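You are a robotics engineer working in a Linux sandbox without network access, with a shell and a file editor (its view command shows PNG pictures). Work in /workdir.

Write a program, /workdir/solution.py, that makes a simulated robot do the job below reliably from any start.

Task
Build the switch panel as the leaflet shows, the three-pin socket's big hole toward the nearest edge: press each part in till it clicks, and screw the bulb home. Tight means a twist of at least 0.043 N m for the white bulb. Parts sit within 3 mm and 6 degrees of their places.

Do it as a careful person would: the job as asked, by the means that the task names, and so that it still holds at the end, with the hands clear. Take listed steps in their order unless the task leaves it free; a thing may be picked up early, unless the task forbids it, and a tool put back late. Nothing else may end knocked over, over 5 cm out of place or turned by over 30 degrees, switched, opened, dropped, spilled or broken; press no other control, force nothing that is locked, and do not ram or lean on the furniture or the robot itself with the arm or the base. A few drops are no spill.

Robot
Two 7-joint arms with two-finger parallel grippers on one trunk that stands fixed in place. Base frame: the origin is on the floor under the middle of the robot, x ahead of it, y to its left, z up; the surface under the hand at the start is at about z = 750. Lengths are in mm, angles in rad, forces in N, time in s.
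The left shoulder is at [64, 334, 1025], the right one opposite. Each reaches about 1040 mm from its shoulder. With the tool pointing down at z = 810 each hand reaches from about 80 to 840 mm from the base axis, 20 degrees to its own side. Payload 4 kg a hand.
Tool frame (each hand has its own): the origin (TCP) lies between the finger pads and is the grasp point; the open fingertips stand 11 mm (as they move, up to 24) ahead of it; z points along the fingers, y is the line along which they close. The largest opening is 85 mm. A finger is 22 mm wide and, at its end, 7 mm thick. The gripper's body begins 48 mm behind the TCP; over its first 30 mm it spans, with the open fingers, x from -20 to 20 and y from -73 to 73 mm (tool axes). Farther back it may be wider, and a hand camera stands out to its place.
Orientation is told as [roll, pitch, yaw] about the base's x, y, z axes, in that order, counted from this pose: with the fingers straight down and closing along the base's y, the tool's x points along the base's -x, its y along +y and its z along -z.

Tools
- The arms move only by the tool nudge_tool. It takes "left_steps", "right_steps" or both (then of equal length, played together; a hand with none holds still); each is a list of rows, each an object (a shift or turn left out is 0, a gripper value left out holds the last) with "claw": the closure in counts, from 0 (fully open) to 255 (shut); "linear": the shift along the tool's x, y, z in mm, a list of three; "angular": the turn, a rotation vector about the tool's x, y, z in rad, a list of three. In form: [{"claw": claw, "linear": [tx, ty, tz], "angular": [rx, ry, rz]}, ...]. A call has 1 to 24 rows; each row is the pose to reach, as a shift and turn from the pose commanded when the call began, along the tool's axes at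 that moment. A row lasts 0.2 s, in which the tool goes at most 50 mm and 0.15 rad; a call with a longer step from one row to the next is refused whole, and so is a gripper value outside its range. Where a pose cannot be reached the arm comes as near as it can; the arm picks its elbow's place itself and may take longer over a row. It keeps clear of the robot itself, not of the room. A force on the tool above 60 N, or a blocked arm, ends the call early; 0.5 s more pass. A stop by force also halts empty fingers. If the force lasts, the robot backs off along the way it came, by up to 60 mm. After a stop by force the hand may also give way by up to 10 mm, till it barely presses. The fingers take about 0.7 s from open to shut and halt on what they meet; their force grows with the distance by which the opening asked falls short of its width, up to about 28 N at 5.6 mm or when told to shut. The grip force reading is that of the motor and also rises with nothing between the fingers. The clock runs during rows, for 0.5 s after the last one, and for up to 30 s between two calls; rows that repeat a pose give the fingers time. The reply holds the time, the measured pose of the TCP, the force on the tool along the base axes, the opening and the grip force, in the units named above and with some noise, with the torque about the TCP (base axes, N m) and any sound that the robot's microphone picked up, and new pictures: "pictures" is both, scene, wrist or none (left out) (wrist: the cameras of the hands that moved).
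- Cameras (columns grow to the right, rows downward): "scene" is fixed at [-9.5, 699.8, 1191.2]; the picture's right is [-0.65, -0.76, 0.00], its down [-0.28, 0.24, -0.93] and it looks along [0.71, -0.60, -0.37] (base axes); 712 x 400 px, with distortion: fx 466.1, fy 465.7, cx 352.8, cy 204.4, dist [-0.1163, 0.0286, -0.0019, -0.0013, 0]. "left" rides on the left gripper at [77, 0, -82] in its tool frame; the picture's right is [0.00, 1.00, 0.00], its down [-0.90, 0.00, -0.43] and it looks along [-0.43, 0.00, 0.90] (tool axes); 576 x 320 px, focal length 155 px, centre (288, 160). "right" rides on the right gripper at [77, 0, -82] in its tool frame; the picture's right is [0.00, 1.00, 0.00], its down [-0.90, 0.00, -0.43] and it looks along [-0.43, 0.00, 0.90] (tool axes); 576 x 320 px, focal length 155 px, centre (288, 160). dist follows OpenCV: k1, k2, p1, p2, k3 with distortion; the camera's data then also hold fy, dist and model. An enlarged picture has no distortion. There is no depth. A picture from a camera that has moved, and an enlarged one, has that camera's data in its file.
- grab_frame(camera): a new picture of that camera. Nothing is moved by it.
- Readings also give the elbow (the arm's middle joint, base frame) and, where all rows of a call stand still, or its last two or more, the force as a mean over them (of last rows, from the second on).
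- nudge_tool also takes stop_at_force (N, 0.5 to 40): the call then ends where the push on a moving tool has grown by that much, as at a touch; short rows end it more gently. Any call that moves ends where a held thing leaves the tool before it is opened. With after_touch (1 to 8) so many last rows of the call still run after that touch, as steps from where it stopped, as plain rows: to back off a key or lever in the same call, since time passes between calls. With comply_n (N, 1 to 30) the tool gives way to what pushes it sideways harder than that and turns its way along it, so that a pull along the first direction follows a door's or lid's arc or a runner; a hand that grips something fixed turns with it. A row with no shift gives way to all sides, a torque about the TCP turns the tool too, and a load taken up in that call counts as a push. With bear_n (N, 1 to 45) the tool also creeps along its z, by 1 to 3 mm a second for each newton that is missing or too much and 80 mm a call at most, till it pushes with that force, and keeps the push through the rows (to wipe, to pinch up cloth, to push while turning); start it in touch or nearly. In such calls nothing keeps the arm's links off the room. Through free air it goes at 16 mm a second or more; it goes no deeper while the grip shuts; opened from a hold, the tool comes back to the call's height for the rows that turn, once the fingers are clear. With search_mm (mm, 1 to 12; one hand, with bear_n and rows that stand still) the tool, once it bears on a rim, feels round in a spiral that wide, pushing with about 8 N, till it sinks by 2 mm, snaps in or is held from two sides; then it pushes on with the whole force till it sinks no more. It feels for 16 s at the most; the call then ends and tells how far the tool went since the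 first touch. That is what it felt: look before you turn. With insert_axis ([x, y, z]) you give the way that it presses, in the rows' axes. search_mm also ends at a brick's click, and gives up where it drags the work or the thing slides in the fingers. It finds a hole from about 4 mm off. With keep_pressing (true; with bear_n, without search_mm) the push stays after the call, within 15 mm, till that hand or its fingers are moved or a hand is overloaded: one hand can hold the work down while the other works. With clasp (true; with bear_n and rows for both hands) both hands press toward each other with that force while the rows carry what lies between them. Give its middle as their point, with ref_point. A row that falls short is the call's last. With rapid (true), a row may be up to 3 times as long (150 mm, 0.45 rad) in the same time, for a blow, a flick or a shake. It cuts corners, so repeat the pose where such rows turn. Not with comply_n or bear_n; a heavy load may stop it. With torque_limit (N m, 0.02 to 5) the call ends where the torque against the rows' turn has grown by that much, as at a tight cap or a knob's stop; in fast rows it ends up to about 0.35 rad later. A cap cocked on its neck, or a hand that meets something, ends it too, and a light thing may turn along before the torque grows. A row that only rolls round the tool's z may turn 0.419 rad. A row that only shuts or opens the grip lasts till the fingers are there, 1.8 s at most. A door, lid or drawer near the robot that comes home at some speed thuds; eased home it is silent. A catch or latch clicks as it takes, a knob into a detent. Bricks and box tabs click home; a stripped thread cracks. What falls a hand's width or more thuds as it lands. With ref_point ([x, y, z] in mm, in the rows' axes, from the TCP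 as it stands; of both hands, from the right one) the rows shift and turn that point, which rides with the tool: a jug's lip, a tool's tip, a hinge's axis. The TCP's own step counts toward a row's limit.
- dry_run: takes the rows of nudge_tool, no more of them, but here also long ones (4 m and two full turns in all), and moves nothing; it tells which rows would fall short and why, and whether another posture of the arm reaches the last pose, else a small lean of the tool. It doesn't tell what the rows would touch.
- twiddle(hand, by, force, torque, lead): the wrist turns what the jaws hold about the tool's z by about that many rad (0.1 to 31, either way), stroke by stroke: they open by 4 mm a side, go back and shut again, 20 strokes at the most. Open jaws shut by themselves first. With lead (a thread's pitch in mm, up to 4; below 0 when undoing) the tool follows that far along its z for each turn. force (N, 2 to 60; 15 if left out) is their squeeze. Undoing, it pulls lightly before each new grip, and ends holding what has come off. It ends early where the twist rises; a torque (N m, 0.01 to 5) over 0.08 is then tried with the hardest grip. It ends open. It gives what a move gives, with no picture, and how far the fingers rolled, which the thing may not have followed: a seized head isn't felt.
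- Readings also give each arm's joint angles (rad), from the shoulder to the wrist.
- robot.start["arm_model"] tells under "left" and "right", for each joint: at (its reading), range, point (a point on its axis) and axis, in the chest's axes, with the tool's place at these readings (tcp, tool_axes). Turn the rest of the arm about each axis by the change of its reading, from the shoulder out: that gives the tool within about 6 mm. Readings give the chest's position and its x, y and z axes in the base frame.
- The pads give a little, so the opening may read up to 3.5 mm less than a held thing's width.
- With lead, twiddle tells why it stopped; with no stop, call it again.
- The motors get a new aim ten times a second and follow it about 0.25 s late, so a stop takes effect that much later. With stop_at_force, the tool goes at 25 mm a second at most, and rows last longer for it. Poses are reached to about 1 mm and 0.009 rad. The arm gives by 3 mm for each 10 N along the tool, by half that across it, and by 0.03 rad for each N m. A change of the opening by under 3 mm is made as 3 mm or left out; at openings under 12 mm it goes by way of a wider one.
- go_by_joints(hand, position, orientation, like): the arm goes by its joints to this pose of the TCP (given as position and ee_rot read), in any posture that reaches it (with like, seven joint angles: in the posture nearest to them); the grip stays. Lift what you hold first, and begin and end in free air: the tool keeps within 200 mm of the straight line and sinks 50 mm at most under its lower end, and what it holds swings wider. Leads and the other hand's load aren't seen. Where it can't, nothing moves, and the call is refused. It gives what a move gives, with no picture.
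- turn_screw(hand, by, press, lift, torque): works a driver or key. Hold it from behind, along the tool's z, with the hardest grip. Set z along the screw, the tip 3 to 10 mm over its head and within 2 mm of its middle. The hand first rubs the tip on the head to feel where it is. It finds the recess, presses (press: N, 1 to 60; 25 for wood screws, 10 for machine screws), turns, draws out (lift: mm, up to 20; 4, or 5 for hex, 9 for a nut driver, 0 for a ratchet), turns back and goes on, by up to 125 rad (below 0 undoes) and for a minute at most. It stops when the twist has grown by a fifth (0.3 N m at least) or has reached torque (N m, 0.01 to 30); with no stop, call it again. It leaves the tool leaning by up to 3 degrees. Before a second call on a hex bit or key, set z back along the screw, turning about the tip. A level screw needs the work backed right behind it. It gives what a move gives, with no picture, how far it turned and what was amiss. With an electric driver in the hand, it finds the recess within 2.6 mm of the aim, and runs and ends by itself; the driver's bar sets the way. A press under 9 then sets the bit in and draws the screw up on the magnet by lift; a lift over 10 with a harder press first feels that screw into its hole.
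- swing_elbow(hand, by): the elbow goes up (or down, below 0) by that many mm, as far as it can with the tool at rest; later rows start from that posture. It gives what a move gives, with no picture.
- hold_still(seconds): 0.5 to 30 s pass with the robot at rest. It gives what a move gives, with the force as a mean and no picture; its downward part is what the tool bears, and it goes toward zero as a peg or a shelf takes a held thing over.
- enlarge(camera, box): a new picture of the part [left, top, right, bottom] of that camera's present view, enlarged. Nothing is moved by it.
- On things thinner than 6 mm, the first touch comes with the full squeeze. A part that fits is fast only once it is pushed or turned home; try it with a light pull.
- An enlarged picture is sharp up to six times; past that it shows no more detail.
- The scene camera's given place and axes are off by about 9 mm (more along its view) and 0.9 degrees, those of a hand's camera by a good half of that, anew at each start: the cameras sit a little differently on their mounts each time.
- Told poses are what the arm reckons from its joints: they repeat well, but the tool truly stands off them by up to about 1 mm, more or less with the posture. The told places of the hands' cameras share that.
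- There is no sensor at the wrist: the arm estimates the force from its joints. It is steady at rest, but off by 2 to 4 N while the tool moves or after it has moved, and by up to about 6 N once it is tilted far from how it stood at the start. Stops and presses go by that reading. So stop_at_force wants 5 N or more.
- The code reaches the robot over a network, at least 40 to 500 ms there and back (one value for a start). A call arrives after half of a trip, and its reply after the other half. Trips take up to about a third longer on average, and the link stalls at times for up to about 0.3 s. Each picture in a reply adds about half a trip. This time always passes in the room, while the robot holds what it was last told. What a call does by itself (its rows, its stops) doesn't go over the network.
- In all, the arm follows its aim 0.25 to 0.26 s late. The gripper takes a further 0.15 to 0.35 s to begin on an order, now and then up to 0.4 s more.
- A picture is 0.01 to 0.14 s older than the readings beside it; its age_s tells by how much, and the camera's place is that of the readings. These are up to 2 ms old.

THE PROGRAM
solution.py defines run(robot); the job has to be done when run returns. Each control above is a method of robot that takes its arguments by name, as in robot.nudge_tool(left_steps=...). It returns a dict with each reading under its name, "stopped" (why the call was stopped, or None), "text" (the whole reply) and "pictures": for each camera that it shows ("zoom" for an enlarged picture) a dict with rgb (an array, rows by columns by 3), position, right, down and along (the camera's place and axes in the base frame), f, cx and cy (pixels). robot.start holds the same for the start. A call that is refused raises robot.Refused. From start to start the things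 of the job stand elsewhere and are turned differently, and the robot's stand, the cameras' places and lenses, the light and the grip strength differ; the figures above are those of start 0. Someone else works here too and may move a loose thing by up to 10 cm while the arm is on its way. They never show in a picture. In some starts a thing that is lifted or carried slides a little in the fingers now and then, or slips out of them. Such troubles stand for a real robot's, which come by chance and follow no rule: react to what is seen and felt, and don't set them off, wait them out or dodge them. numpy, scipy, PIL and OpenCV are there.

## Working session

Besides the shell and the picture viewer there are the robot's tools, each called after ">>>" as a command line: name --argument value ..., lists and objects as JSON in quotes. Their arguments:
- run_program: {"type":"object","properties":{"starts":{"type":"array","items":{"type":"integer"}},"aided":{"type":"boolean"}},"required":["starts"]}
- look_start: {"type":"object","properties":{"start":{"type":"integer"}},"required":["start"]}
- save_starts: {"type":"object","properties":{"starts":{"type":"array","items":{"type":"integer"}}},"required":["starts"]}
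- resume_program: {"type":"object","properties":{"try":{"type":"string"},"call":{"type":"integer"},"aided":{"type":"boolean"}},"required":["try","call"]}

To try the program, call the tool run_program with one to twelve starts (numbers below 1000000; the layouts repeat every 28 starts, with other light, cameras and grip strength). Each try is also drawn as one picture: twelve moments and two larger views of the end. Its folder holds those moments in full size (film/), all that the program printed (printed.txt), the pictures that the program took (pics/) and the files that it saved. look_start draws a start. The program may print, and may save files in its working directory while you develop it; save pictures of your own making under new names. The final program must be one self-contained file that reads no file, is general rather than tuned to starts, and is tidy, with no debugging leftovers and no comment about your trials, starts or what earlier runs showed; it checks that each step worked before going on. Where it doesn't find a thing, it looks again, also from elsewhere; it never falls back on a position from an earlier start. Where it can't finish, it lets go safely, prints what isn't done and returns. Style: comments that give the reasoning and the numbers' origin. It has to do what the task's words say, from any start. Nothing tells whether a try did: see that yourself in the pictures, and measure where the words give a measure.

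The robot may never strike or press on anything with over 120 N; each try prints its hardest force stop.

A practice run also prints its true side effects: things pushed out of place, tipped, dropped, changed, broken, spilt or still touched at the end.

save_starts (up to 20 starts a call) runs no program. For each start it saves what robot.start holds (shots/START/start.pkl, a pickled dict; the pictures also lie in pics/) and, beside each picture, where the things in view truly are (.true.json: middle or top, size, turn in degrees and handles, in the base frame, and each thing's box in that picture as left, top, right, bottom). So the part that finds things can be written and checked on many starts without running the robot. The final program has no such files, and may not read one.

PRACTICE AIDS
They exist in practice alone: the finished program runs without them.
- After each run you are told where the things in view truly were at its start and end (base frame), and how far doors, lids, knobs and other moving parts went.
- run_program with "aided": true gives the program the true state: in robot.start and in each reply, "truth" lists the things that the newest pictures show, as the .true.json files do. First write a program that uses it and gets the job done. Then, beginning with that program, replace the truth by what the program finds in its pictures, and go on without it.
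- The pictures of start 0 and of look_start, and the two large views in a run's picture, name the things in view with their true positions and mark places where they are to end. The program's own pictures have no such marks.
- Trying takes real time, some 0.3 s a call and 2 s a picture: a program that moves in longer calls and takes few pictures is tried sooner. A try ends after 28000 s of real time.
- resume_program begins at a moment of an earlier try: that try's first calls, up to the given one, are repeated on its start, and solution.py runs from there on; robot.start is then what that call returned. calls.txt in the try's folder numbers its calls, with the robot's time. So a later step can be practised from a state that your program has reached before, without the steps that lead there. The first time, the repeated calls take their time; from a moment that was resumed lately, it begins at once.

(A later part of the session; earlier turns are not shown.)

```bash
cd /workdir && cat src/40_kin.py src/45_room.py src/50_arm.py
```

```text
# ----------------------------------------------------------------------------------------------
# What an arm can reach
# ----------------------------------------------------------------------------------------------

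DOWN = np.diag([-1.0, 1.0, -1.0])   # the tool's axes at roll, pitch and yaw 0


class Kinematics:
    """With all joints at 0 the arm points straight up and its axes are z, y, z, y, z, y, z in turn.
    They miss each other by 12 mm at most, so a ball shoulder and a ball wrist, with the elbow straight
    up between them, are model enough for choosing poses; the robot itself finds the exact postures."""

    def __init__(self, model, chest):
        points, axes = np.array(model["point"]) + chest, unit(np.array(model["axis"]))
        tool = pose(np.array(model["tcp"]) + chest, np.array(model["tool_axes"]).T)
        for j, reading in enumerate(model["at"]):
            back = pose(points[j]) @ turn(-axes[j] * reading) @ pose(-points[j])
            points[j + 1:], axes[j + 1:], tool = apply(back, points[j + 1:]), axes[j + 1:] @ back[:3, :3].T, back @ tool
        self.tool_axes, self.signs = tool[:3, :3], np.sign(axes.sum(1))[4:]
        self.limits = np.array(model["range"])[4:, 1]
        self.shoulder = np.r_[points[0, :2], points[1, 2]]
        self.upper, self.fore = points[3, 2] - points[1, 2], points[5, 2] - points[3, 2]
        self.hand = tool[2, 3] - points[5, 2]

    def wrist(self, tools):
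        """For tool poses: the wrist's place, its distance from the shoulder, its three joint angles, and
        by how much the upper arm leans toward it."""
        place = tools[:, :3, 3] - self.hand * tools[:, :3, 2]
        span, out = np.linalg.norm(place - self.shoulder, axis=1), unit(place - self.shoulder)
        cosine = np.clip((self.fore ** 2 + span ** 2 - self.upper ** 2) / (2 * self.fore * span), -1, 1)[:, None]
        hinge = unit(np.cross(Z, out))
        fore = cosine * out - np.sqrt(1 - cosine ** 2) * np.cross(out, hinge)
        R = np.stack([np.cross(hinge, fore), hinge, fore], 1) @ tools[:, :3, :3] @ self.tool_axes.T
        angles = np.c_[np.arctan2(R[:, 1, 2], R[:, 0, 2]), np.arccos(np.clip(R[:, 2, 2], -1, 1)),
                       np.arctan2(R[:, 2, 1], -R[:, 2, 0])]
        lean = np.arccos(out[:, 2]) - np.arcsin(np.sqrt(1 - cosine[:, 0] ** 2) * self.fore / self.upper)
        return place, span, angles * self.signs, lean

    def strain(self, tools):
        """0 for tool poses that are reached with ease, up to 1 near a limit, inf beyond."""
        place, span, angles, lean = self.wrist(tools)
        swing, bend, roll = np.abs(angles).T
        # Each term is a margin in units of a comfortable one. Stretched out, or with the wrist straight or
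        # the upper arm upright, small moves of the tool take large ones of the joints. The last two keep
        # the wrist off the trunk and off the other arm where that is parked.
        least = np.min([(self.upper + self.fore - 9 - span) / 50, (span - 275) / 60, (lean - 0.08) / 0.2,
                        (self.limits[1] - 0.1 - bend) / 0.3, (bend - 0.2) / 0.35,
                        (2.2 - swing) / 0.8, (self.limits[2] - 0.2 - roll) / 0.4,
                        (place[:, 0] - 190) / 100, (place[:, 1] * np.sign(self.shoulder[1]) + 200) / 120], axis=0)
        return np.where(least > 0, (1 - np.minimum(least, 1)) ** 2, np.inf)

    def elbow_top(self, tool):
        """How high the elbow can be."""
        return self.shoulder[2] + self.upper * np.cos(self.wrist(tool[None])[3][0])

    def path(self, start, goal, roll):
        """Poses along a straight line. The tool tips over by the shortest way, but rolls about its own
        axis whichever way round keeps the last joint, now at the angle roll, farthest from its limit."""
        share = np.linspace(0, 1, 200)[:, None]
        tipping = unit(np.cross(start[:3, 2], goal[:3, 2])) * angle_between(start[:3, 2], goal[:3, 2])
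        rest = untwist(inverse(turn(tipping) @ start) @ goal)[5]
        paths = np.tile(np.eye(4), (3, len(share), 1, 1))
        for path, rolling in zip(paths, (rest, rest - 2 * np.pi, rest + 2 * np.pi)):
            path[:, :3, 3] = start[:3, 3] * (1 - share) + goal[:3, 3] * share
            path[:, :3, :3] = (Rotation.from_rotvec(share * tipping).as_matrix() @ start[:3, :3]
                               @ Rotation.from_rotvec(share * Z * rolling).as_matrix())
        rolls = np.unwrap([self.wrist(path)[2][:, 2] for path in paths])
        return paths[np.argmin(np.abs(roll + rolls[:, -1] - rolls[:, 0]))]


# ----------------------------------------------------------------------------------------------
# What stands in the way
# ----------------------------------------------------------------------------------------------

CELL = 2.0
GROUND = ground_grid((650, 0), 450, CELL, TABLE)[:, 175:-175]   # x from 100 to 1200, y within 900


def cells(points):
    """The columns and rows of GROUND under some points."""
    return (points[..., :2] - GROUND[0, 0, :2].astype(points.dtype)) / CELL


def patch(mm):
    return np.ones((round(mm / CELL) | 1,) * 2, np.uint8)


def grown(mask, mm):
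    return cv2.dilate(mask.astype(np.uint8), patch(2 * mm)) > 0


def opened(mask, mm):
    """What is left of a mask where it is at least so wide."""
    return cv2.morphologyEx(mask.astype(np.uint8), cv2.MORPH_OPEN, patch(mm)) > 0


def closed(mask, mm):
    return cv2.morphologyEx(mask.astype(np.uint8), cv2.MORPH_CLOSE, patch(mm)) > 0


def wood_behind(views, points):
    """Whether some picture shows wood where a point is: then nothing of another colour is there."""
    return np.any([view.shows(points) & (at_pixels(view.odds()[..., 0], view.project(points)) > 60) for view in views], axis=0)


def find_table(views):
    """The cells of the ground where some picture shows wood, and those of the table's whole top."""
    wood = opened(wood_behind(views, GROUND), 10)
    patches = ndimage.label(opened(wood, 30))[0]
    largest = np.argwhere(patches == 1 + np.argmax(np.bincount(patches.ravel(), minlength=2)[1:]))[:, ::-1]
    top = cv2.fillConvexPoly(np.zeros(wood.shape, np.uint8), cv2.convexHull(largest.astype(np.int32)), 1)
    return wood, top > 0


def find_leaflets(wood, top, panel):
    """The heights of what is large and has the table in front of it: the leaflets, which lean back by
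    35 degrees (taken as 30), and the wall."""
    covered = Heights([(PANEL, panel)]).wide > 0
    large = opened(~wood & ~covered & (np.cumsum(top, axis=1) > 300 / CELL), 90)
    large = grown(large, 15) & ~wood
    return np.minimum(np.cumsum(large, axis=1) * CELL * np.tan(np.pi / 3), 400) + 8 * large


def find_clutter(views, things, top, leaflets):
    """The heights of all that is not known: where the steepest pictures show something other than plain
    wood. That takes in the rack, which has the table's colour but sharp edges. It is 20 mm high, and
    nothing small on the table is over 50."""
    odd, weights = np.zeros((2, *top.shape))
    for view in views:
        uv = view.project(GROUND)
        unknown = cv2.dilate((view.expected(things) >= 0).astype(np.uint8), np.ones((7, 7))) == 0
        weight = (view.shows(GROUND) & at_pixels(unknown, uv)) * unit(view.eye - GROUND)[..., 2] ** 10 * view.f ** 2
        shade = tones(cv2.GaussianBlur(view.rgb, (0, 0), 1))[..., 2]
        odd += weight * at_pixels((view.odds()[..., 0] < 40) | (np.hypot(*np.gradient(shade)) > 0.05), uv)
        weights += weight
    # Known things cast shadows, and a leaflet hides the table on either side of it.
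    plain = grown(Heights(things).top > 0, 11) | grown(~top, 11) | ndimage.maximum_filter1d(leaflets > 0, 81, axis=0)
    small = opened(closed((odd > 0.5 * weights) & ~plain, 20), 10) & ~plain
    level = np.zeros(top.shape)
    level[small] = np.where(wood_behind(views, GROUND[small] + 22 * Z), 22, 50)
    return (TABLE + np.maximum(leaflets, level)).astype(np.float32)


class Heights:
    """How high the clutter and some known things stand over each cell of the ground. As nothing overhangs
    in such a map, a hand that is clear at a pose is also clear on its way straight up from there."""

    def __init__(self, things, clutter=0.0):
        top = np.zeros(GROUND.shape[:2], np.float32) + np.float32(clutter)
        for solids, T in things:
            for points in (apply(T, solid.points) for solid in solids if not solid.mark):
                outline = cv2.convexHull(np.round(cells(points)).astype(np.int32))
                x, y, width, length = cv2.boundingRect(np.maximum(outline, 0))
                part = top[y:y + length, x:x + width]
                if part.size:
                    sheet = cv2.fillConvexPoly(np.zeros_like(part), outline - np.int32((x, y)), float(points[:, 2].max()))
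                    np.maximum(part, sheet, out=part)
        self.top = top
        # The hand's front gets 2 mm of room on all sides. Its back gets 12, as it is tested at coarser points.
        self.near, self.wide = cv2.dilate(top, patch(6)), cv2.dilate(top, patch(26))

    def over(self, heights, tools, points):
        """For each of some poses, how far the lowest of some points that ride with it is over the heights."""
        out = []
        for batch in np.array_split(tools.astype(np.float32), len(tools) // 200 + 1):   # to spare memory
            placed = points @ np.swapaxes(batch[:, :3, :3], 1, 2) + batch[:, None, :3, 3]
            out.append((placed[..., 2] - at_pixels(heights, cells(placed) + 0.5)).min(1))
        return np.concatenate(out)

    def clearance(self, tools, opening):
        """For tool poses: by how much the hand could sink before its front touches, and before its back is
        within 4 mm of something."""
        front, back = gripper_points(round(opening))
        return self.over(self.near, tools, front), self.over(self.wide, tools, back) - 4


# ----------------------------------------------------------------------------------------------
# Moving an arm
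# ----------------------------------------------------------------------------------------------

SHUT = 255
# Each hand looks the table over from four standpoints on its side: x, y, the lean that the reach asks for,
# and the x of the middles of two close pictures. The first is where it parks, with the joints at PARKED.
STATIONS = [(420, 520, 0.0, (370, 560)), (685, 400, 0.42, (720, 880)),
            (685, 60, 0.42, (720, 880)), (420, 60, 0.0, (370, 560))]
STATION_LEVEL = TABLE + 320
PARKED = [-0.5, 0.25, 0, 1.5, 0, 1.35, 0.5]


class Trouble(Exception):
    """A step has not worked: things may no longer be where they were thought to be."""


def leaning(place, lean, yaw=np.pi):
    """A tool pose whose fingers point off straight down by a level vector (rad). With yaw pi the camera
    is on the far side and the last joint in the middle of its range."""
    return pose(place) @ turn((lean[1], -lean[0], 0)) @ turn(Z * yaw) @ pose(axes=DOWN)


class Arm:
    def __init__(self, robot, name):
        start = robot.start
        self.robot, self.name = robot, name
        self.kinematics = Kinematics(start["arm_model"][name], start["chest position"])
        self.side = np.sign(self.kinematics.shoulder[1])
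        self.clicks = 0
        self.read(start)
        picture = start["pictures"][name]
        self.lens = inverse(self.pose) @ camera_pose(picture)
        self.f, self.size = picture["f"], np.array(picture["rgb"].shape[1::-1])
        self.mount, self.gains = np.eye(4), None
        self.stations = [leaning((x, y * self.side, STATION_LEVEL), (lean, 0)) for x, y, lean, _ in STATIONS]
        self.load, self.source = None, None   # the points of the part in hand, and the pose it was taken at
        self.tried = []                       # poses that have been tried for the present part

    def listen(self, reply):
        self.clicks += len(re.findall(r"heard.*(?:snap|click)", reply["text"]))

    def read(self, reply):
        place, angles, self.joints, self.elbow, self.opening = (
            reply[f"{self.name}_{key}"] for key in ("position", "ee_rot", "joint angles", "elbow", "grip_width"))
        self.pose = pose(place, Rotation.from_euler("xyz", angles).as_matrix() @ DOWN)
        self.listen(reply)
        if "left the tool" in (reply["stopped"] or ""):
            self.load = None
        return reply["stopped"]

    def rows(self, poses, closure=None, **options):
        """One call through some poses. Gives why it was stopped, if it was. The rows are counted from where
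        the tool stands rather than from where it was sent, so that each call makes up for the last one's error."""
        grip = {} if closure is None else {"claw": closure}
        steps = [dict(linear=six[:3].tolist(), angular=six[3:].tolist(), **grip)
                 for six in (untwist(inverse(self.pose) @ T) for T in poses)]
        return self.read(self.robot.nudge_tool(**{self.name + "_steps": steps}, **options))

    def line(self, goal, step, **options):
        """A short straight move in rows of about step mm; the last is repeated to let the arm settle."""
        six = untwist(inverse(self.pose) @ goal)
        count = int(min(max(np.linalg.norm(six[:3]) / step, np.linalg.norm(six[3:]) / 0.12), 22)) + 1
        return self.rows([self.pose @ twist(six * min(k / count, 1)) for k in range(1, count + 2)], **options)

    def settle(self, goal):
        """Go to a nearby pose, and once more if the first move ends over 0.5 mm off to the side."""
        self.line(goal, 3)
        if np.hypot(*(self.pose - goal)[:2, 3]) > 0.5:
            self.line(goal, 3)

    def rise(self, by, **options):
        return self.line(shifted(self.pose, by * Z), 15, **options)

    def bear(self, force, wiggle=0.0, **options):
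        """Push straight down with a force for 2 s, or for 4 s while turning twice to and fro about the vertical."""
        up = self.pose[2, :3]
        angles = wiggle * np.sin(np.linspace(0, 4 * np.pi, 21)[1:]) if wiggle else np.zeros(10)
        self.rows([self.pose @ turn(up * a) for a in angles], bear_n=force, insert_axis=(-up).tolist(), **options)

    def push(self, force, wiggle=0.0):
        """The arm gives most at its shoulder, so it would push outward with half the force as well, which jams
        a part in its slot. So it gives way sideways."""
        self.bear(force, wiggle, comply_n=3)

    def grip(self, closure):
        self.read(self.robot.nudge_tool(**{self.name + "_steps": [{"claw": closure}]}))

    def let_go(self, slack):
        self.load = None
        self.grip(claw(self.opening + slack))
        self.rise(HOVER)

    def travel(self, goal, heights, closure=None):
        """Go to a pose over all that is in the way. The way is no higher than need be, so that a part that
        slips out doesn't fall far."""
        sag = self.kinematics.elbow_top(self.pose) - self.elbow[2]
        if sag > 45:   # the elbow drifts round; the reach was planned with it up
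            self.read(self.robot.swing_elbow(hand=self.name, by=float(sag)))
        for _ in range(3):
            path = self.kinematics.path(self.pose, goal, self.joints[6])
            room = np.min(heights.clearance(path, self.opening) + heights.clearance(path, 85), axis=0)
            if self.load is not None:
                room = np.minimum(room, heights.over(heights.wide, path, self.load))
            lift = ndimage.uniform_filter1d(ndimage.maximum_filter1d(np.maximum(25 - room, 0), 41), 21)
            rise, fall = np.linspace(0, lift[0], 60), np.linspace(lift[-1], 0, 60)
            path = np.concatenate([path[[0] * 60], path, path[[-1] * 60]])
            path[:, 2, 3] += np.r_[rise, lift, fall]
            self.follow(path, closure)
            distance, angle = gap(self.pose, goal)
            if distance < 8 and angle < 0.06:
                return
        raise Trouble(f"the {self.name} arm fell short of a pose")

    def follow(self, path, closure):
        # The rows share the way evenly, each under the 50 mm and 0.15 rad that a row may have.
        turns = Rotation.from_matrix(np.swapaxes(path[:-1, :3, :3], 1, 2) @ path[1:, :3, :3]).magnitude()
        done = np.r_[0, np.cumsum(np.maximum(np.linalg.norm(np.diff(path[:, :3, 3], axis=0), axis=1) / 40, turns / 0.115))]
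        marks = np.searchsorted(done, np.linspace(0, done[-1], int(done[-1]) + 2)[1:])
        poses = list(path[marks]) + [path[-1]]
        for first in range(0, len(poses), 24):
            distance, angle = gap(self.pose, poses[first])
            if distance > 49.5 or angle > 0.149:
                return   # it has fallen behind
            stopped = self.rows(poses[first:first + 24], closure)
            if stopped:
                raise Trouble(f"the {self.name} arm was stopped on its way: {stopped}")

    def parked(self):
        return gap(self.pose, self.stations[0])[0] < 10

    def park(self, heights):
        """Go out of the other arm's way. Joints that have wound up are unwound there, far from everything."""
        if not self.parked():
            with suppress(Trouble):
                self.travel(self.stations[0], heights(), 0)
        wound = np.abs(np.subtract(self.joints, PARKED)).max() > 1.8
        if gap(self.pose, self.stations[0])[0] < 150 and (wound or not self.parked()):
            with suppress(self.robot.Refused):
                self.read(self.robot.go_by_joints(hand=self.name, position=self.stations[0][:3, 3].tolist(),
                                                  orientation=[0, 0, np.pi], like=PARKED))
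        if not self.parked():
            raise Trouble(f"the {self.name} arm can't get out of the way")

    def look(self, point, span):
        """A picture of about span mm round a point, as far as the camera sees it from here."""
        local = apply(inverse(self.pose @ self.lens @ self.mount), point)
        depth = max(local[2], 20)
        half = self.size / 2 * np.clip(span * self.f / depth / self.size[1], 1 / 6, 1)
        middle = np.clip(self.size / 2 + self.f * local[:2] / depth, half, self.size - half)
        reply = self.robot.enlarge(camera=self.name, box=[round(v) for v in (*middle - half, *middle + half)])
        self.listen(reply)
        view = View(reply["pictures"]["zoom"], self.gains, self.lens, self.mount, self.opening)
        self.gains = view.gains
        return view
```

```bash
cd /workdir && cat src/60_plan.py
```

```text
# ----------------------------------------------------------------------------------------------
# Choosing the arm, the grip and the way
# ----------------------------------------------------------------------------------------------

HOVER = 60.0   # how far over a pose the hand stops to look
# Fingers that let go and rise straight up must close along a nearly level line. To take a part that has fallen
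# askew they may slant more: however it lies, one of its three axes has a slope under 0.58.
LEVEL, SLANTING = 0.33, 0.6
# Leans of the tool for a look from above, the best first: the camera looks 0.44 rad lower than the tool points.
OVERHEAD = (-0.2, -0.45, -0.7, 0.1)

# A part is taken by an arm with a grip and brought to a goal. If that is a seat, the hand has room to
# bring it to within short mm of there, and place is its entry in STEPS; else it is set down to be taken anew.
Move = namedtuple("Move", "cost part arm grip goal place short")


class Part:
    """A loose part. doubt scales how far its pose may be off; aligned tells that its turn has been measured
    by a look of its own, which only the holder and the bulb need."""

    def __init__(self, kind, T):
        self.kind = kind
        self.move_to(T, 1.0)

    def move_to(self, T, doubt):
        self.pose, self.doubt, self.aligned = T, doubt, False


def holding(arms, grips, poses, heights, slack, slope=LEVEL):
    """For a part at each of some poses and each of its grips: the cost for each arm (inf if it can't), and
    the fingers' clearance when they are shut on the part or slack mm wider. The line along which they close
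    may rise by slope."""
    shape = len(poses), len(grips)
    tools = (np.array(poses)[:, None] @ np.array([grip.pose for grip in grips])).reshape(-1, 4, 4)
    widths = np.tile([grip.width for grip in grips], len(poses))
    lean = angle_between(tools[:, :3, 2], -Z)
    cost, room = np.full((len(arms), len(tools)), np.inf), np.full(len(tools), -np.inf)
    level = (lean < 1.0) & (np.abs(tools[:, 2, 1]) < slope)
    for own, arm in zip(cost, arms):
        strain = np.maximum(*(arm.kinematics.strain(shifted(tools[level], Z * up)) for up in (0, HOVER)))
        own[level] = 2 * strain + 0.6 * lean[level] ** 2
        for T in arm.tried:   # what has been tried has not worked
            own += 0.7 * np.all(np.abs(tools - T) < (0.3, 0.3, 0.3, 25), axis=(1, 2))
    reached = np.isfinite(cost).any(0)
    for width in set(widths[reached]):
        some = reached & (widths == width)
        front, back = np.min([heights.clearance(tools[some], min(w, 85)) for w in (width, width + slack)], axis=0)
        room[some] = np.where(back > 0, front, -np.inf)
    # A camera on the low side of a leaning hand sees little of what the hand comes down on.
    cost += 0.3 * np.maximum(-tools[:, 2, 0], 0) + 6 * np.maximum(np.abs(tools[:, 2, 1]) - LEVEL, 0)
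    return cost.reshape(-1, *shape), room.reshape(shape)


def on_table(arms, grips, poses, heights, slack, slope=LEVEL):
    """The costs (arms, poses, grips) of taking a part up or setting it down."""
    cost, room = holding(arms, grips, poses, heights, slack, slope)
    return np.where(room > 0, cost + 0.3 * np.clip(1 - room / 3, 0, 1), np.inf)


def at_seat(arms, kind, poses, heights):
    """The costs of putting a part in, and by how much the hand falls short. Once it is nearly half way
    in it stays, and the fingertips can press it home."""
    cost, room = holding(arms, kind.grips, poses, heights, 10)
    short = np.maximum(0.5 - room, 0)
    low_camera = np.maximum(-(poses[:, None, 2, :3] * [grip.pose[:3, 0] for grip in kind.grips]).sum(-1), 0)
    allowed = 0.58 * kind.depth if kind.presses else 0
    # A plug that is let go half way in tends to jam on its pins.
    cost += (2.0 if kind in (GREEN_PLUG, BLACK_PLUG) else 0.3) * (short > 0) + np.minimum(short, 20) / kind.depth
    return np.where(short <= allowed, cost + 1.2 * low_camera, np.inf), short


def clear_spots(heights, top):
    """Places to set a part down at: for five regions within easy reach, the one with most room round it."""
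    room = cv2.distanceTransform((top & (heights.top <= TABLE)).astype(np.uint8), cv2.DIST_L2, 3) * CELL
    spots = set()
    for anchor in ((420, 250), (420, 0), (420, -250), (620, 280), (620, -280)):
        merit = np.minimum(room, 110) - 0.25 * np.linalg.norm(GROUND[..., :2] - anchor, axis=-1)
        spots.add(np.argmax(np.where(room > 48, merit, -np.inf)))
    return GROUND.reshape(-1, 3)[list(spots)]


def plan(arms, parts, places, panel, heights_without, top, ways, slack):
    """The cheapest first move toward bringing one of some parts, all of one kind, to one of its places.
    Where no grip suits both the part's pose and a seat, it is set down on the way, lying in one of some ways."""
    kind = parts[0].kind
    stop_over = 1.8   # the cost of setting a part down and taking it anew
    grip_costs = np.array([grip.cost for grip in kind.grips])
    goals = np.array([T for _, at in places for T in seats(kind, panel @ pose(at))])
    heights = heights_without(parts[0] if len(parts) == 1 else None)
    ends, short = at_seat(arms, kind, goals, heights)
    starts = np.concatenate([on_table(arms, kind.grips, [part.pose], heights_without(part), slack, SLANTING)
                             for part in parts], axis=1)
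    starts += grip_costs + np.array([0.25 * arm.parked() for arm in arms])[:, None, None]
    if (starts.min(1) + ends.min(1)).min() > stop_over + 0.3:
        rests = np.array([pose(spot) @ turn(Z * k * np.pi / 6) @ rest for spot in clear_spots(heights, top)
                          for rest in ways for k in range(12 if rest[2, 2] < 0.999 else max(12 // kind.turns, 1))])
        between = on_table(arms, kind.grips, rests, heights, slack)
        goals, ends = np.concatenate([goals, rests]), np.concatenate([ends, between + np.inf], axis=1)
        for _ in range(3):
            onward = (between + grip_costs + ends.min(1, keepdims=True)).min((0, 2))
            ends[:, len(short):] = between + stop_over + onward[:, None]
    total = starts.min(1) + ends.min(1)
    arm, grip = np.unravel_index(total.argmin(), total.shape)
    part, goal = starts[arm, :, grip].argmin(), ends[arm, :, grip].argmin()
    seat = (places[goal // kind.turns], short[goal, grip]) if goal < len(short) else (None, 0.0)
    return Move(total.min(), parts[part], arms[arm], kind.grips[grip], goals[goal], *seat)


def plan_rough(arms, part, heights, top):
    """For a part that no grip suits where it lies: a grip that is askew about the vertical, or shallower. The
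    part may or may not turn into line as the fingers shut, so it is only moved to a clear spot."""
    up = part.pose[2, :3]
    grips = [Grip(pose(grip.centre + higher * up) @ turn(up * a) @ pose(-grip.centre) @ grip.pose, grip.centre,
                  round(grip.width + 22 * abs(a)), grip.cost + 4 * abs(a) + 0.5 * higher, True)
             for grip in part.kind.grips for a in np.linspace(-0.45, 0.45, 7) for higher in (0, 2.5)]
    goals = [pose(spot) @ turn(Z * k * np.pi / 4) @ resting(part.kind.solids, up)
             for spot in clear_spots(heights, top) for k in range(8)]
    starts = on_table(arms, grips, [part.pose], heights, 10)[:, 0] + [grip.cost for grip in grips]
    usable = np.flatnonzero(np.isfinite(starts.min(0)))
    if not len(usable):
        raise Trouble(f"no hand can get at the {part.kind.name}")
    total = starts[:, None, usable] + on_table(arms, [grips[k] for k in usable], goals, heights, 10)
    arm, goal, grip = np.unravel_index(total.argmin(), total.shape)
    return Move(total.min(), part, arms[arm], grips[usable[grip]], goals[goal], None, 0.0)


def plan_drag(arms, part, panel, heights, top):
    """For a part that no grip suits where it lies: an arm, the pose of its shut fingertips on the part's top,
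    and the shift by which they can draw it to where it can be taken. None if there is no such way, or if the
    part would roll away under them."""
    kind = part.kind
    above = apply(part.pose, kind.solids[0].centre) + 100 * Z
    if (kind.turns > 2 and abs(part.pose[2, 2]) < 0.9) or support(panel, above) > TABLE:
        return None
    crown = above - Z * cast([(kind.solids, part.pose)], above, -Z[None])[0][0]
    tips = [grip for a in np.radians(range(0, 180, 15)) for grip in fingertips(0, (np.cos(a), np.sin(a), 0), 0)]
    inland, least, best = ~grown(~top, 50), np.inf, None
    for length, a in product((40, 80, 120), np.radians(range(0, 360, 20))):
        way = np.linspace(0, length, 7)[1:, None] * (np.cos(a), np.sin(a), 0)
        poses = np.array([shifted(part.pose, by) for by in way])
        if at_pixels(inland, cells(crown + way[-1])) and heights.over(heights.top, poses, kind.points).min() > -3:
            cost = on_table(arms, tips, [pose(crown + by) for by in (0, *way[1::2])], heights, 0).max(1) + length / 200
            # It may lag behind, so there should be a grip for it a little short of the end as well.
            cost += (on_table(arms, kind.grips, poses[-2:], heights, 16) + [g.cost for g in kind.grips]).min((0, 2)).max()
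            arm, grip = np.unravel_index(cost.argmin(), cost.shape)
            if cost.min() < least:
                least, best = cost.min(), (arms[arm], pose(crown) @ tips[grip].pose, way[-1])
    return best


def best_hold(arms, grips, poses, heights, slack, extra=0.0):
    """The arm and the tool's pose for the easiest of some grips on a thing at any of some poses."""
    cost, room = holding(arms, grips, poses, heights, slack)
    cost += np.array([0.5 * arm.parked() for arm in arms])[:, None, None] + [grip.cost for grip in grips] + extra
    cost = np.where(room > 0, cost, np.inf)
    if not np.isfinite(cost.min()):
        raise Trouble("no arm has room or reach")
    arm, T, grip = np.unravel_index(cost.argmin(), cost.shape)
    tool = poses[T] @ grips[grip].pose
    arms[arm].tried.append(tool)
    return arms[arm], tool, grips[grip]


def standpoint(arms, point, leans, heights):
    """The best_hold for looking at a point from 215 mm, where the hand is well clear of what lies there: with the
    tool leaning by one of some angles, the best first, from any side that nothing hides."""
    lens, poses = arms[0].lens, np.array([pose(point) @ turn(Z * k * np.pi / 12) for k in range(24)])
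    tools = [shifted(tool, -apply(tool @ lens, 215 * Z)) for tool in (leaning((0, 0, 0), (lean, 0), 0) for lean in leans)]
    hidden = [heights.over(heights.wide, poses, np.linspace(0.15, 1, 40)[:, None] * (tool @ lens)[:3, 3]) < 0 for tool in tools]
    return best_hold(arms, [Grip(tool, None, 85, rank) for rank, tool in enumerate(tools)], poses, heights, 0, 5 * np.transpose(hidden))


def over_ball(arms, ball):
    """An arm, its pose on the bulb's ball, and one over that to look from. To turn the bulb the tool must be
    within some 5 degrees of upright, so it leans no more than the reach asks for."""
    for lean, arm in product(np.radians(range(15)), sorted(arms, key=lambda arm: arm.parked())):
        outward = unit((ball - arm.kinematics.shoulder)[:2])
        tool, hover = (leaning(ball + up * Z, (lean + more) * outward) @ pose((16 - tip(BALL)) * Z)
                       for up, more in ((0, 0), (55, 0.12)))
        if np.isfinite(arm.kinematics.strain(np.array([tool, hover]))).all():
            return arm, tool, hover
    raise Trouble("no arm reaches the bulb")
```

```bash
cd /workdir && head -c 29000 src/70_job.py
```

```text
# ----------------------------------------------------------------------------------------------
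# The job
# ----------------------------------------------------------------------------------------------

class Job:
    def __init__(self, robot):
        self.robot = robot
        self.arms = [Arm(robot, "left"), Arm(robot, "right")]
        self.todo = list(chain(*STEPS))
        self.panel, self.top, self.clutter = None, None, TABLE + 60
        self.built, self.loose = PANEL, []   # the solids of the panel with all that is fast in it, and the other Parts

    def fixed(self):
        return [] if self.panel is None else [(self.built, self.panel)]

    def things(self, without=None):
        return self.fixed() + [(part.kind.solids, part.pose) for part in self.loose if part is not without]

    def heights(self, without=None):
        return Heights(self.things(without), self.clutter)

    def clicks(self):
        return sum(arm.clicks for arm in self.arms)

    def park(self, but=None):
        for arm in self.arms:
            if arm is not but:
                arm.park(self.heights)

    def go(self, arm, goal, closure=None):
        """Move an arm while the other is out of the way."""
        self.park(but=arm)
        arm.travel(goal, self.heights(), closure)

    # ---- Looking -----------------------------------------------------------------------------

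    def survey(self):
        """Find the panel, the loose parts and the clutter."""
        wide, close = [], []
        self.park()
        for arm in self.arms:
            for station, (x, y, _, middles) in zip(arm.stations, STATIONS):
                self.go(arm, station, 0)
                wide.append((arm, arm.look((x, y * arm.side, TABLE), 1000)))
                close += [(arm, arm.look((middle, min(y, 370) * arm.side, TABLE), 330)) for middle in middles]
        panel = self.locate_panel([view for _, view in wide + close])
        close += self.circle(panel[:3, 3])
        if self.panel is None:
            panel, mounts = calibrate([[view for owner, view in wide + close if owner is arm] for arm in self.arms], panel)
            for arm, mount in zip(self.arms, mounts):
                arm.mount = mount
        self.panel, views = panel, [view for _, view in wide + close]
        wood, self.top = find_table(views)
        leaflets = find_leaflets(wood, self.top, self.panel)
        # The table's front face passes for 25 mm more of its top, and a leaflet's foot hangs a little over the wood.
        allowed = ~grown(~self.top, 30) & ~grown(leaflets > 0, 8) & (np.abs(GROUND[..., 1]) < 640)
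        self.clutter = TABLE + np.maximum(leaflets, 60)
        found = find_parts(views[len(wide):], [kind for kind, _ in self.todo], self.fixed(), allowed, self.loose, self.closer)
        self.loose = [Part(kind, T) for _, kind, T in found]
        self.clutter = find_clutter(views, self.things(), self.top, leaflets)

    def locate_panel(self, views):
        """The panel's pose: about where it was, if it still fits there."""
        def refit(T):
            return fit(best_views(views, T[:3, 3]), self.built, T, (), (5, 5, 0.01, 1e-4, 1e-4, 0.03), reach=5)

        if self.panel is None:
            return find_panel(views, self.built)
        T, quality = refit(self.panel)
        return T if quality > 0.5 else refit(find_panel(views, self.built))[0]

    def circle(self, middle):
        """Close views of the panel with each hand turned far to either side. They tell a camera's shift on
        its mount from the panel's place, and show what has fallen on the panel."""
        views = []
        for arm, yaw in product(self.arms[::-1], (np.pi - 1.2, np.pi + 1.2)):
            tool = leaning((0, 0, 0), 0.3 * unit((middle - arm.kinematics.shoulder)[:2]), yaw)
            self.go(arm, shifted(tool, middle - apply(tool @ arm.lens, 230 * Z)))
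            views.append((arm, arm.look(middle, 320)))
        return views

    def closer(self, place):
        """Close views of a place from above and from the side, as far as they can be had."""
        views = []
        for leans in (OVERHEAD, (0.25, 0.45)):
            with suppress(Trouble):
                arm, tool, _ = standpoint(self.arms, place, leans, self.heights())
                self.go(arm, tool, 0)
                views.append(arm.look(place, 140))
        return views

    def see_part(self, arm, part):
        """Correct a part's pose from a close look."""
        view = arm.look(apply(part.pose, part.kind.middle), 110)
        off, spin = 4 * part.doubt, 0.01 if part.aligned or part.kind is HOLDER else 0.12 * part.doubt
        # An edge may be taken for the one beside it, and the part may have tipped over. So a poor fit is tried
        # again from a little to each side, and from the nearby ways of lying.
        T, quality, starts = part.pose, 0.0, [part.pose, *tipped(part.kind, part.pose)]
        for shift, start in product((0 * X, 3 * X, -3 * X, 3 * Y, -3 * Y), starts):
            flat = lies_as(part.kind.rests, start) and apply(start, part.kind.points)[:, 2].min() < TABLE + 3
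            sigma = (off, off, 0.7, 0.02, 0.02, spin) if flat else (off, off, 3, 0.08, 0.08, spin)
            other, better = fit([view], part.kind.solids, shifted(start, shift), self.things(part), sigma, reach=off)
            if better > quality + 0.04:
                T, quality = other, better
            if quality > 0.8:
                break
        if quality < 0.4:
            raise Trouble(f"the {part.kind.name} isn't where it was seen")
        part.pose = T

    def see_from(self, part, leans):
        """Correct a part's pose from a standpoint. Gives the arm that looked."""
        arm, tool, _ = standpoint(self.arms, apply(part.pose, part.kind.solids[1].centre), leans, self.heights(part))
        self.go(arm, tool, 0)
        self.see_part(arm, part)
        return arm

    def align(self, part):
        """Measure the turn of a bulb or a holder, which doesn't show from where the hand takes them. The bulb's
        ball then hides its cap, so it is seen from above. The holder's square body stands under its round
        flange, so it is seen from 60 degrees off the vertical, where 5 of its 12 mm are in sight."""
        if part.kind is BULB:
            self.see_from(part, OVERHEAD)
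        elif part.kind is HOLDER and part.pose[2, 2] > 0.95:
            view = self.see_from(part, (0.6, 0.5, 0.4)).look(part.pose[:3, 3], 65)
            fits = [fit([view], HOLDER.solids[1:2], part.pose @ turn(Z * k * np.pi / 12), [(HOLDER.solids[:1], part.pose)],
                        (0.4, 0.4, 0.4, 0.005, 0.005, 0.2), reach=2) for k in range(6)]
            part.pose = pose(part.pose[:3, 3], max(fits, key=lambda f: f[1])[0][:3, :3])
        else:
            return
        part.aligned = True

    def see_held(self, arm, kind, held):
        """The pose of a part in the tool's frame, and how well it fits. Mostly it sits as it was taken. But it
        may have slid along the pads or turned between them: such a pose counts if it fits clearly better."""
        view, axes = arm.look(apply(arm.pose @ held, kind.middle), 95), arm.pose[:3, :3]
        T, quality = fit([view], kind.solids, arm.pose @ held, self.fixed(), (1, 1, 1, 0.015, 0.015, 0.015), axes, 2)
        for x, z, a in [(0, 0, 0), (0, 5, 0), (5, 0, 0), (-5, 0, 0), (0, -5, 0), (0, 0, 0.25), (0, 0, -0.25)]:
            other, better = fit([view], kind.solids, arm.pose @ twist((x, 0, z, 0, a, 0)) @ held, self.fixed(),
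                                (2.5, 1, 2.5, 0.02, 0.1, 0.02), axes, 4)
            if better > quality + 0.12:
                T, quality = other, better
            if quality > 0.6:
                break
        return (inverse(arm.pose) @ T, quality) if quality > 0.25 else (held, 0.0)

    def see_panel(self, arm, seat, others):
        """A seat's pose as this camera sees it from here. What error the camera has is then the same for
        the seat and for the part in the hand. The panel is light and creeps as it is worked on."""
        view = arm.look((self.panel @ seat)[:3, 3], 190)
        T, quality = fit([view], self.built, self.panel, others, (3, 3, 1.5, 0.006, 0.006, 0.015), reach=4, count=500)
        if quality < 0.4:
            raise Trouble("the panel isn't where it was seen")
        self.panel = flat_panel(T)
        return T @ seat

    def see_seated(self, arm, part, seat):
        """How high over its seat a part stands."""
        kind = part.kind
        goal = self.see_panel(arm, seat, [(kind.solids, part.pose)])
        view = arm.look(apply(goal, kind.middle), 100)
        T, quality = fit([view], kind.solids, shifted(goal, (part.pose - goal)[2, 3] * Z), self.fixed(),
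                         (0.5, 0.5, 4, 0.05, 0.05, 0.01), reach=5)
        if quality < 0.4:
            raise Trouble(f"the {kind.name} isn't in its place")
        return (T - goal)[2, 3]

    # ---- Handling ----------------------------------------------------------------------------

    def check_held(self, move):
        """The pads give by up to 3.5 mm; an askew grip's width is only roughly known."""
        less, more = (12, 8) if move.grip.askew else (4.5, 3)
        if not -less < move.arm.opening - move.grip.width < more:
            raise Trouble(f"the {move.part.kind.name} isn't in the fingers")

    def take(self, move, slack):
        """Take a part up. Gives its pose in the tool's frame."""
        arm, part, grip = move.arm, move.part, move.grip
        self.go(arm, shifted(part.pose @ grip.pose, HOVER * Z), claw(grip.width + slack))
        self.see_part(arm, part)
        tool = part.pose @ grip.pose
        arm.tried += [tool, move.goal @ grip.pose]
        arm.line(shifted(tool, 28 * unit(Z - tool[2, 1] * tool[:3, 1])), 20)   # the last of the way is along the pads
        if arm.line(tool, 5, stop_at_force=9) and arm.pose[2, 3] > tool[2, 3] + 2.5:
            raise Trouble(f"the fingers met something over the {part.kind.name}")
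        arm.grip(SHUT)
        self.check_held(move)
        held = inverse(arm.pose) @ part.pose
        held[1, 3] -= apply(held, grip.centre)[1]   # the fingers bring it to their middle
        arm.load, arm.source = apply(held, part.kind.points), arm.pose
        self.loose.remove(part)
        if arm.rise(30, stop_at_force=20):
            raise Trouble(f"the {part.kind.name} doesn't come up")
        self.check_held(move)
        return held

    def drag(self, part, arm, tool, shift):
        """Draw a part along the table. The fingertips are sent 2 mm into its top, so the arm's give presses
        them on with about 6 N, and they don't drop if they slide off."""
        arm.tried.append(tool)
        self.go(arm, shifted(tool, 25 * Z), SHUT)
        if arm.line(shifted(tool, 8 * Z), 5, stop_at_force=9):
            raise Trouble(f"the fingers met something over the {part.kind.name}")
        arm.line(shifted(tool, -2 * Z), 3, stop_at_force=8)
        arm.line(shifted(arm.pose, shift), 4, stop_at_force=20)
        part.move_to(shifted(part.pose, (arm.pose - tool)[:3, 3] * (1, 1, 0)), 3.0)
        arm.rise(HOVER)

    def set_down(self, move, held, slack):
        arm, part = move.arm, move.part
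        self.go(arm, shifted(move.goal @ inverse(held), 35 * Z))
        arm.source = move.goal @ inverse(held)
        self.check_held(move)
        if not move.grip.askew:
            held, _ = self.see_held(arm, part.kind, held)
        if gap(inverse(held), move.grip.pose)[1] > 0.3:
            raise Trouble(f"the {part.kind.name} has turned in the fingers")
        tool = move.goal @ inverse(held)
        if arm.line(shifted(tool, 9 * Z), 14, stop_at_force=9):
            raise Trouble(f"there is no room for the {part.kind.name}")
        arm.line(shifted(tool, -2 * Z), 3, stop_at_force=6)
        part.move_to(shifted(move.goal, (arm.pose - tool)[:3, 3] * (1, 1, 0)), 3.0 if move.grip.askew else 1.3)
        self.loose.append(part)
        arm.let_go(slack)

    def sink(self, move, tool):
        """Lower a held part into its seat, toward the tool's pose there, as far as the hand has room.
        Tells whether it went in."""
        arm, kind, clicks = move.arm, move.part.kind, self.clicks()

        def height():
            return (arm.pose - tool)[2, 3]

        if arm.line(shifted(tool, (kind.depth + 5) * Z), 12, stop_at_force=12):
            return False
        arm.settle(shifted(tool, (kind.depth + 3) * Z))
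        # A part that stands on the rim is pushed no harder than the arm's give makes of these 8 mm.
        aim = max(kind.depth - 8, move.short - 1)
        arm.line(shifted(tool, aim * Z), 3, stop_at_force=14)
        if height() > aim + 1.5 and kind is not BULB:   # the bulb's ball would roll between the pads
            arm.bear(10, search_mm=5)
        self.check_held(move)
        # Sunk farther aside than the 5 mm of the search, it has slid off its seat's edge.
        if self.clicks() == clicks and (height() > kind.depth - 2.5 or np.hypot(*(arm.pose - tool)[:2, 3]) > 6):
            return False
        if move.short or not kind.presses:
            arm.line(shifted(arm.pose, min(move.short - 2 - height(), 0) * Z), 3, stop_at_force=7)
            return True
        # With over 20 N the part slides in the fingers. Pins have play for 2 degrees, so one that sticks is wiggled.
        for wiggle in (0, 0.05):
            arm.push(20, wiggle)
            if self.clicks() > clicks or height() < 0.4 * kind.depth:
                return True
        return False

    def insert(self, move, held, seat):
        """Bring a part over its seat and into it, and let go."""
        arm, kind = move.arm, move.part.kind
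        self.go(arm, shifted(move.goal @ inverse(held), (kind.depth + 35) * Z))
        # The holder's turn can't be seen in the hand, so it is tried a little to either side as well.
        for spin in (0, 0.12, -0.12) if kind is HOLDER else (0, 0, 0):
            self.check_held(move)
            held, quality = self.see_held(arm, kind, held)
            if not quality or gap(inverse(held), move.grip.pose)[1] > 0.3:
                raise Trouble(f"the {kind.name} doesn't sit in the fingers as it should")
            if kind is THREE_PIN and self.see_held(arm, kind, held @ turn(Z * np.pi))[1] > quality + 0.05:
                raise Trouble("the three-pin socket's big hole would be on the wrong side")
            goal = self.see_panel(arm, seat, [(kind.solids, arm.pose @ held)])
            tool = goal @ turn(Z * spin) @ inverse(held)
            if self.sink(move, tool):
                break
            arm.rise(kind.depth + 35 - (arm.pose - tool)[2, 3])
        else:
            raise Trouble(f"the {kind.name} doesn't go into its place")
        # It counts as loose, and as high as it may stand, till it is known to be fast.
        move.part.pose = shifted(move.goal, max((arm.pose - tool)[2, 3], 0) * Z)
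        self.loose.append(move.part)
        arm.let_go(10)

    def press(self, part, seat, clicks):
        """Push a part home with the fingertips, harder and harder till it clicks. Gives the arm that did it."""
        kind = part.kind
        arm, tool, grip = best_hold(self.arms, kind.presses, seats(kind, self.panel @ seat), self.heights(part), 0)
        self.go(arm, shifted(tool, 45 * Z), claw(grip.width))
        on_seat = inverse(self.panel @ seat) @ tool
        tool = self.see_panel(arm, seat, [(kind.solids, part.pose)]) @ on_seat
        if not arm.line(shifted(tool, (kind.depth + 2) * Z), 15, stop_at_force=12):
            arm.line(tool, 4, stop_at_force=6)
        for force in (20, 30, 40):
            if self.clicks() == clicks:
                arm.push(force)
        arm.rise(50)
        return arm

    def fasten(self, part, seat, clicks):
        """Press a part till there has been a click. With none, it must be seen home after two presses."""
        for _ in range(2):
            if self.clicks() == clicks:
                arm = self.press(part, seat, clicks)
        if self.clicks() == clicks and self.see_seated(arm, part, seat) > 1.0:
            raise Trouble(f"the {part.kind.name} doesn't click home")

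    def screw(self, bulb, seat):
        """Turn the bulb in by its ball till it is tight and is seen to have gone down the whole thread."""
        arm, tool, hover = over_ball(self.arms, apply(self.panel @ seat, BULB_MIDDLE * Z))
        on_seat, tight = inverse(self.panel @ seat) @ tool, False
        for _ in range(5):
            self.go(arm, hover, claw(BALL + 20))
            height = self.see_seated(arm, bulb, seat)
            bulb.pose = shifted(self.panel @ seat, height * Z)
            if tight and height < 1.5 - THREAD:
                return
            goal = shifted(self.see_panel(arm, seat, [(BULB.solids, bulb.pose)]) @ on_seat, height * Z)
            arm.line(goal, 6, stop_at_force=9)
            arm.settle(goal)
            # It is run down with a light twist. The last is over twice the 0.043 N m that are asked for,
            # as a tool that is a little off the bulb's axis spends some of it on rubbing.
            for torque in (0.065, 0.1, 0.1, 0.1):
                reply = self.robot.twiddle(hand=arm.name, by=20, force=15, torque=torque, lead=PITCH)
                tight = "rose" in (arm.read(reply) or "") and torque > 0.08 and reply["fingers rolled"] < 0.1
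                if tight:
                    break
            bulb.pose = shifted(bulb.pose, (arm.pose - goal)[2, 3] * Z)
            arm.grip(claw(BALL + 20))
            arm.line(hover, 15)
        raise Trouble("the bulb doesn't screw home")

    # ---- The steps ---------------------------------------------------------------------------

    def candidates(self):
        """The loose parts of the kind that is to go in next."""
        kind = self.todo[0][0]
        parts = [part for part in self.loose if part.kind is kind]
        if not parts:
            raise Trouble(f"no {kind.name} is to be seen")
        # One that has been left on the panel may be in the others' way.
        return [part for part in parts if part.pose[2, 3] > self.panel[2, 3] - 5][:1] or parts

    def next_move(self, parts):
        """The next move for one of some parts, if there is one, and how much wider the fingers open."""
        kind = parts[0].kind
        places = [place for place in self.todo if place[0] is kind]
        for ways, slack in product((kind.steady, kind.rests), (16, 8)):
            move = plan(self.arms, parts, places, self.panel, self.heights, self.top, ways, slack)
            if np.isfinite(move.cost):
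                return move, slack
        return None, 10

    def fetch(self):
        """Take up the next part, by way of the table if need be, with a grip that suits its place."""
        for _ in range(6):
            parts = self.candidates()
            part = parts[0]
            if not part.aligned:
                self.align(part)
            move, slack = self.next_move(parts)
            way = not move and plan_drag(self.arms, part, self.panel, self.heights(part), self.top)
            if way:
                self.drag(part, *way)
                continue
            move = move or plan_rough(self.arms, part, self.heights(part), self.top)
            held = self.take(move, slack)
            if move.place:
                return move, held
            self.set_down(move, held, slack)
        raise Trouble(f"the {part.kind.name} can't be turned the right way")

    def fit_next(self):
        """Bring the next part to its place and make it fast."""
        place, part = self.todo[0], self.candidates()[0]
        seat = pose(place[1])
        # A bulb that stands upright in its holder already may be on the thread, so it is not pulled out again.
        if not (part.kind is BULB and gap(part.pose, self.panel @ seat)[0] < THREAD + 3 and part.pose[2, 2] > 0.98):
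            move, held = self.fetch()
            place, part, seat, clicks = move.place, move.part, inverse(self.panel) @ move.goal, self.clicks()
            self.insert(move, held, seat)
        if part.kind is BULB:
            self.screw(part, seat)
        else:
            self.fasten(part, seat, clicks)
        self.loose.remove(part)
        self.built = self.built + [solid.moved(seat) for solid in part.kind.solids]
        self.todo.remove(place)
        for arm in self.arms:
            arm.tried = []

    def clear_hands(self):
        """Put back what a hand holds, down to a touch, and take both hands away."""
        for arm in self.arms:
            if arm.load is not None and arm.opening > 6:
                with suppress(Trouble):
                    self.go(arm, shifted(arm.source, 25 * Z))
                arm.line(shifted(arm.pose, (arm.source[2, 3] - 2 - arm.pose[2, 3]) * Z), 3, stop_at_force=7)
            if not arm.parked() and arm.pose[2, 3] < STATION_LEVEL - 100:
                arm.let_go(10)


def run(robot):
    job, setbacks, surveyed = Job(robot), 0, False
    while job.todo and setbacks < 8:
        try:
            if not surveyed:
                job.survey()
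                surveyed = True
            job.fit_next()
            setbacks = 0
        except (Trouble, robot.Refused) as trouble:
            print("Looking again:", trouble)
            with suppress(robot.Refused):
                job.clear_hands()
            setbacks, surveyed = setbacks + 1, False
    for arm in sorted(job.arms, key=Arm.parked):
        with suppress(Trouble, robot.Refused):
            arm.park(job.heights)
    print("Not done: " + ", ".join(kind.name for kind, _ in job.todo) if job.todo else "The panel is built.")
```

```bash
cd /workdir && tail -c +29001 src/70_job.py
```

```text
(no output)
```

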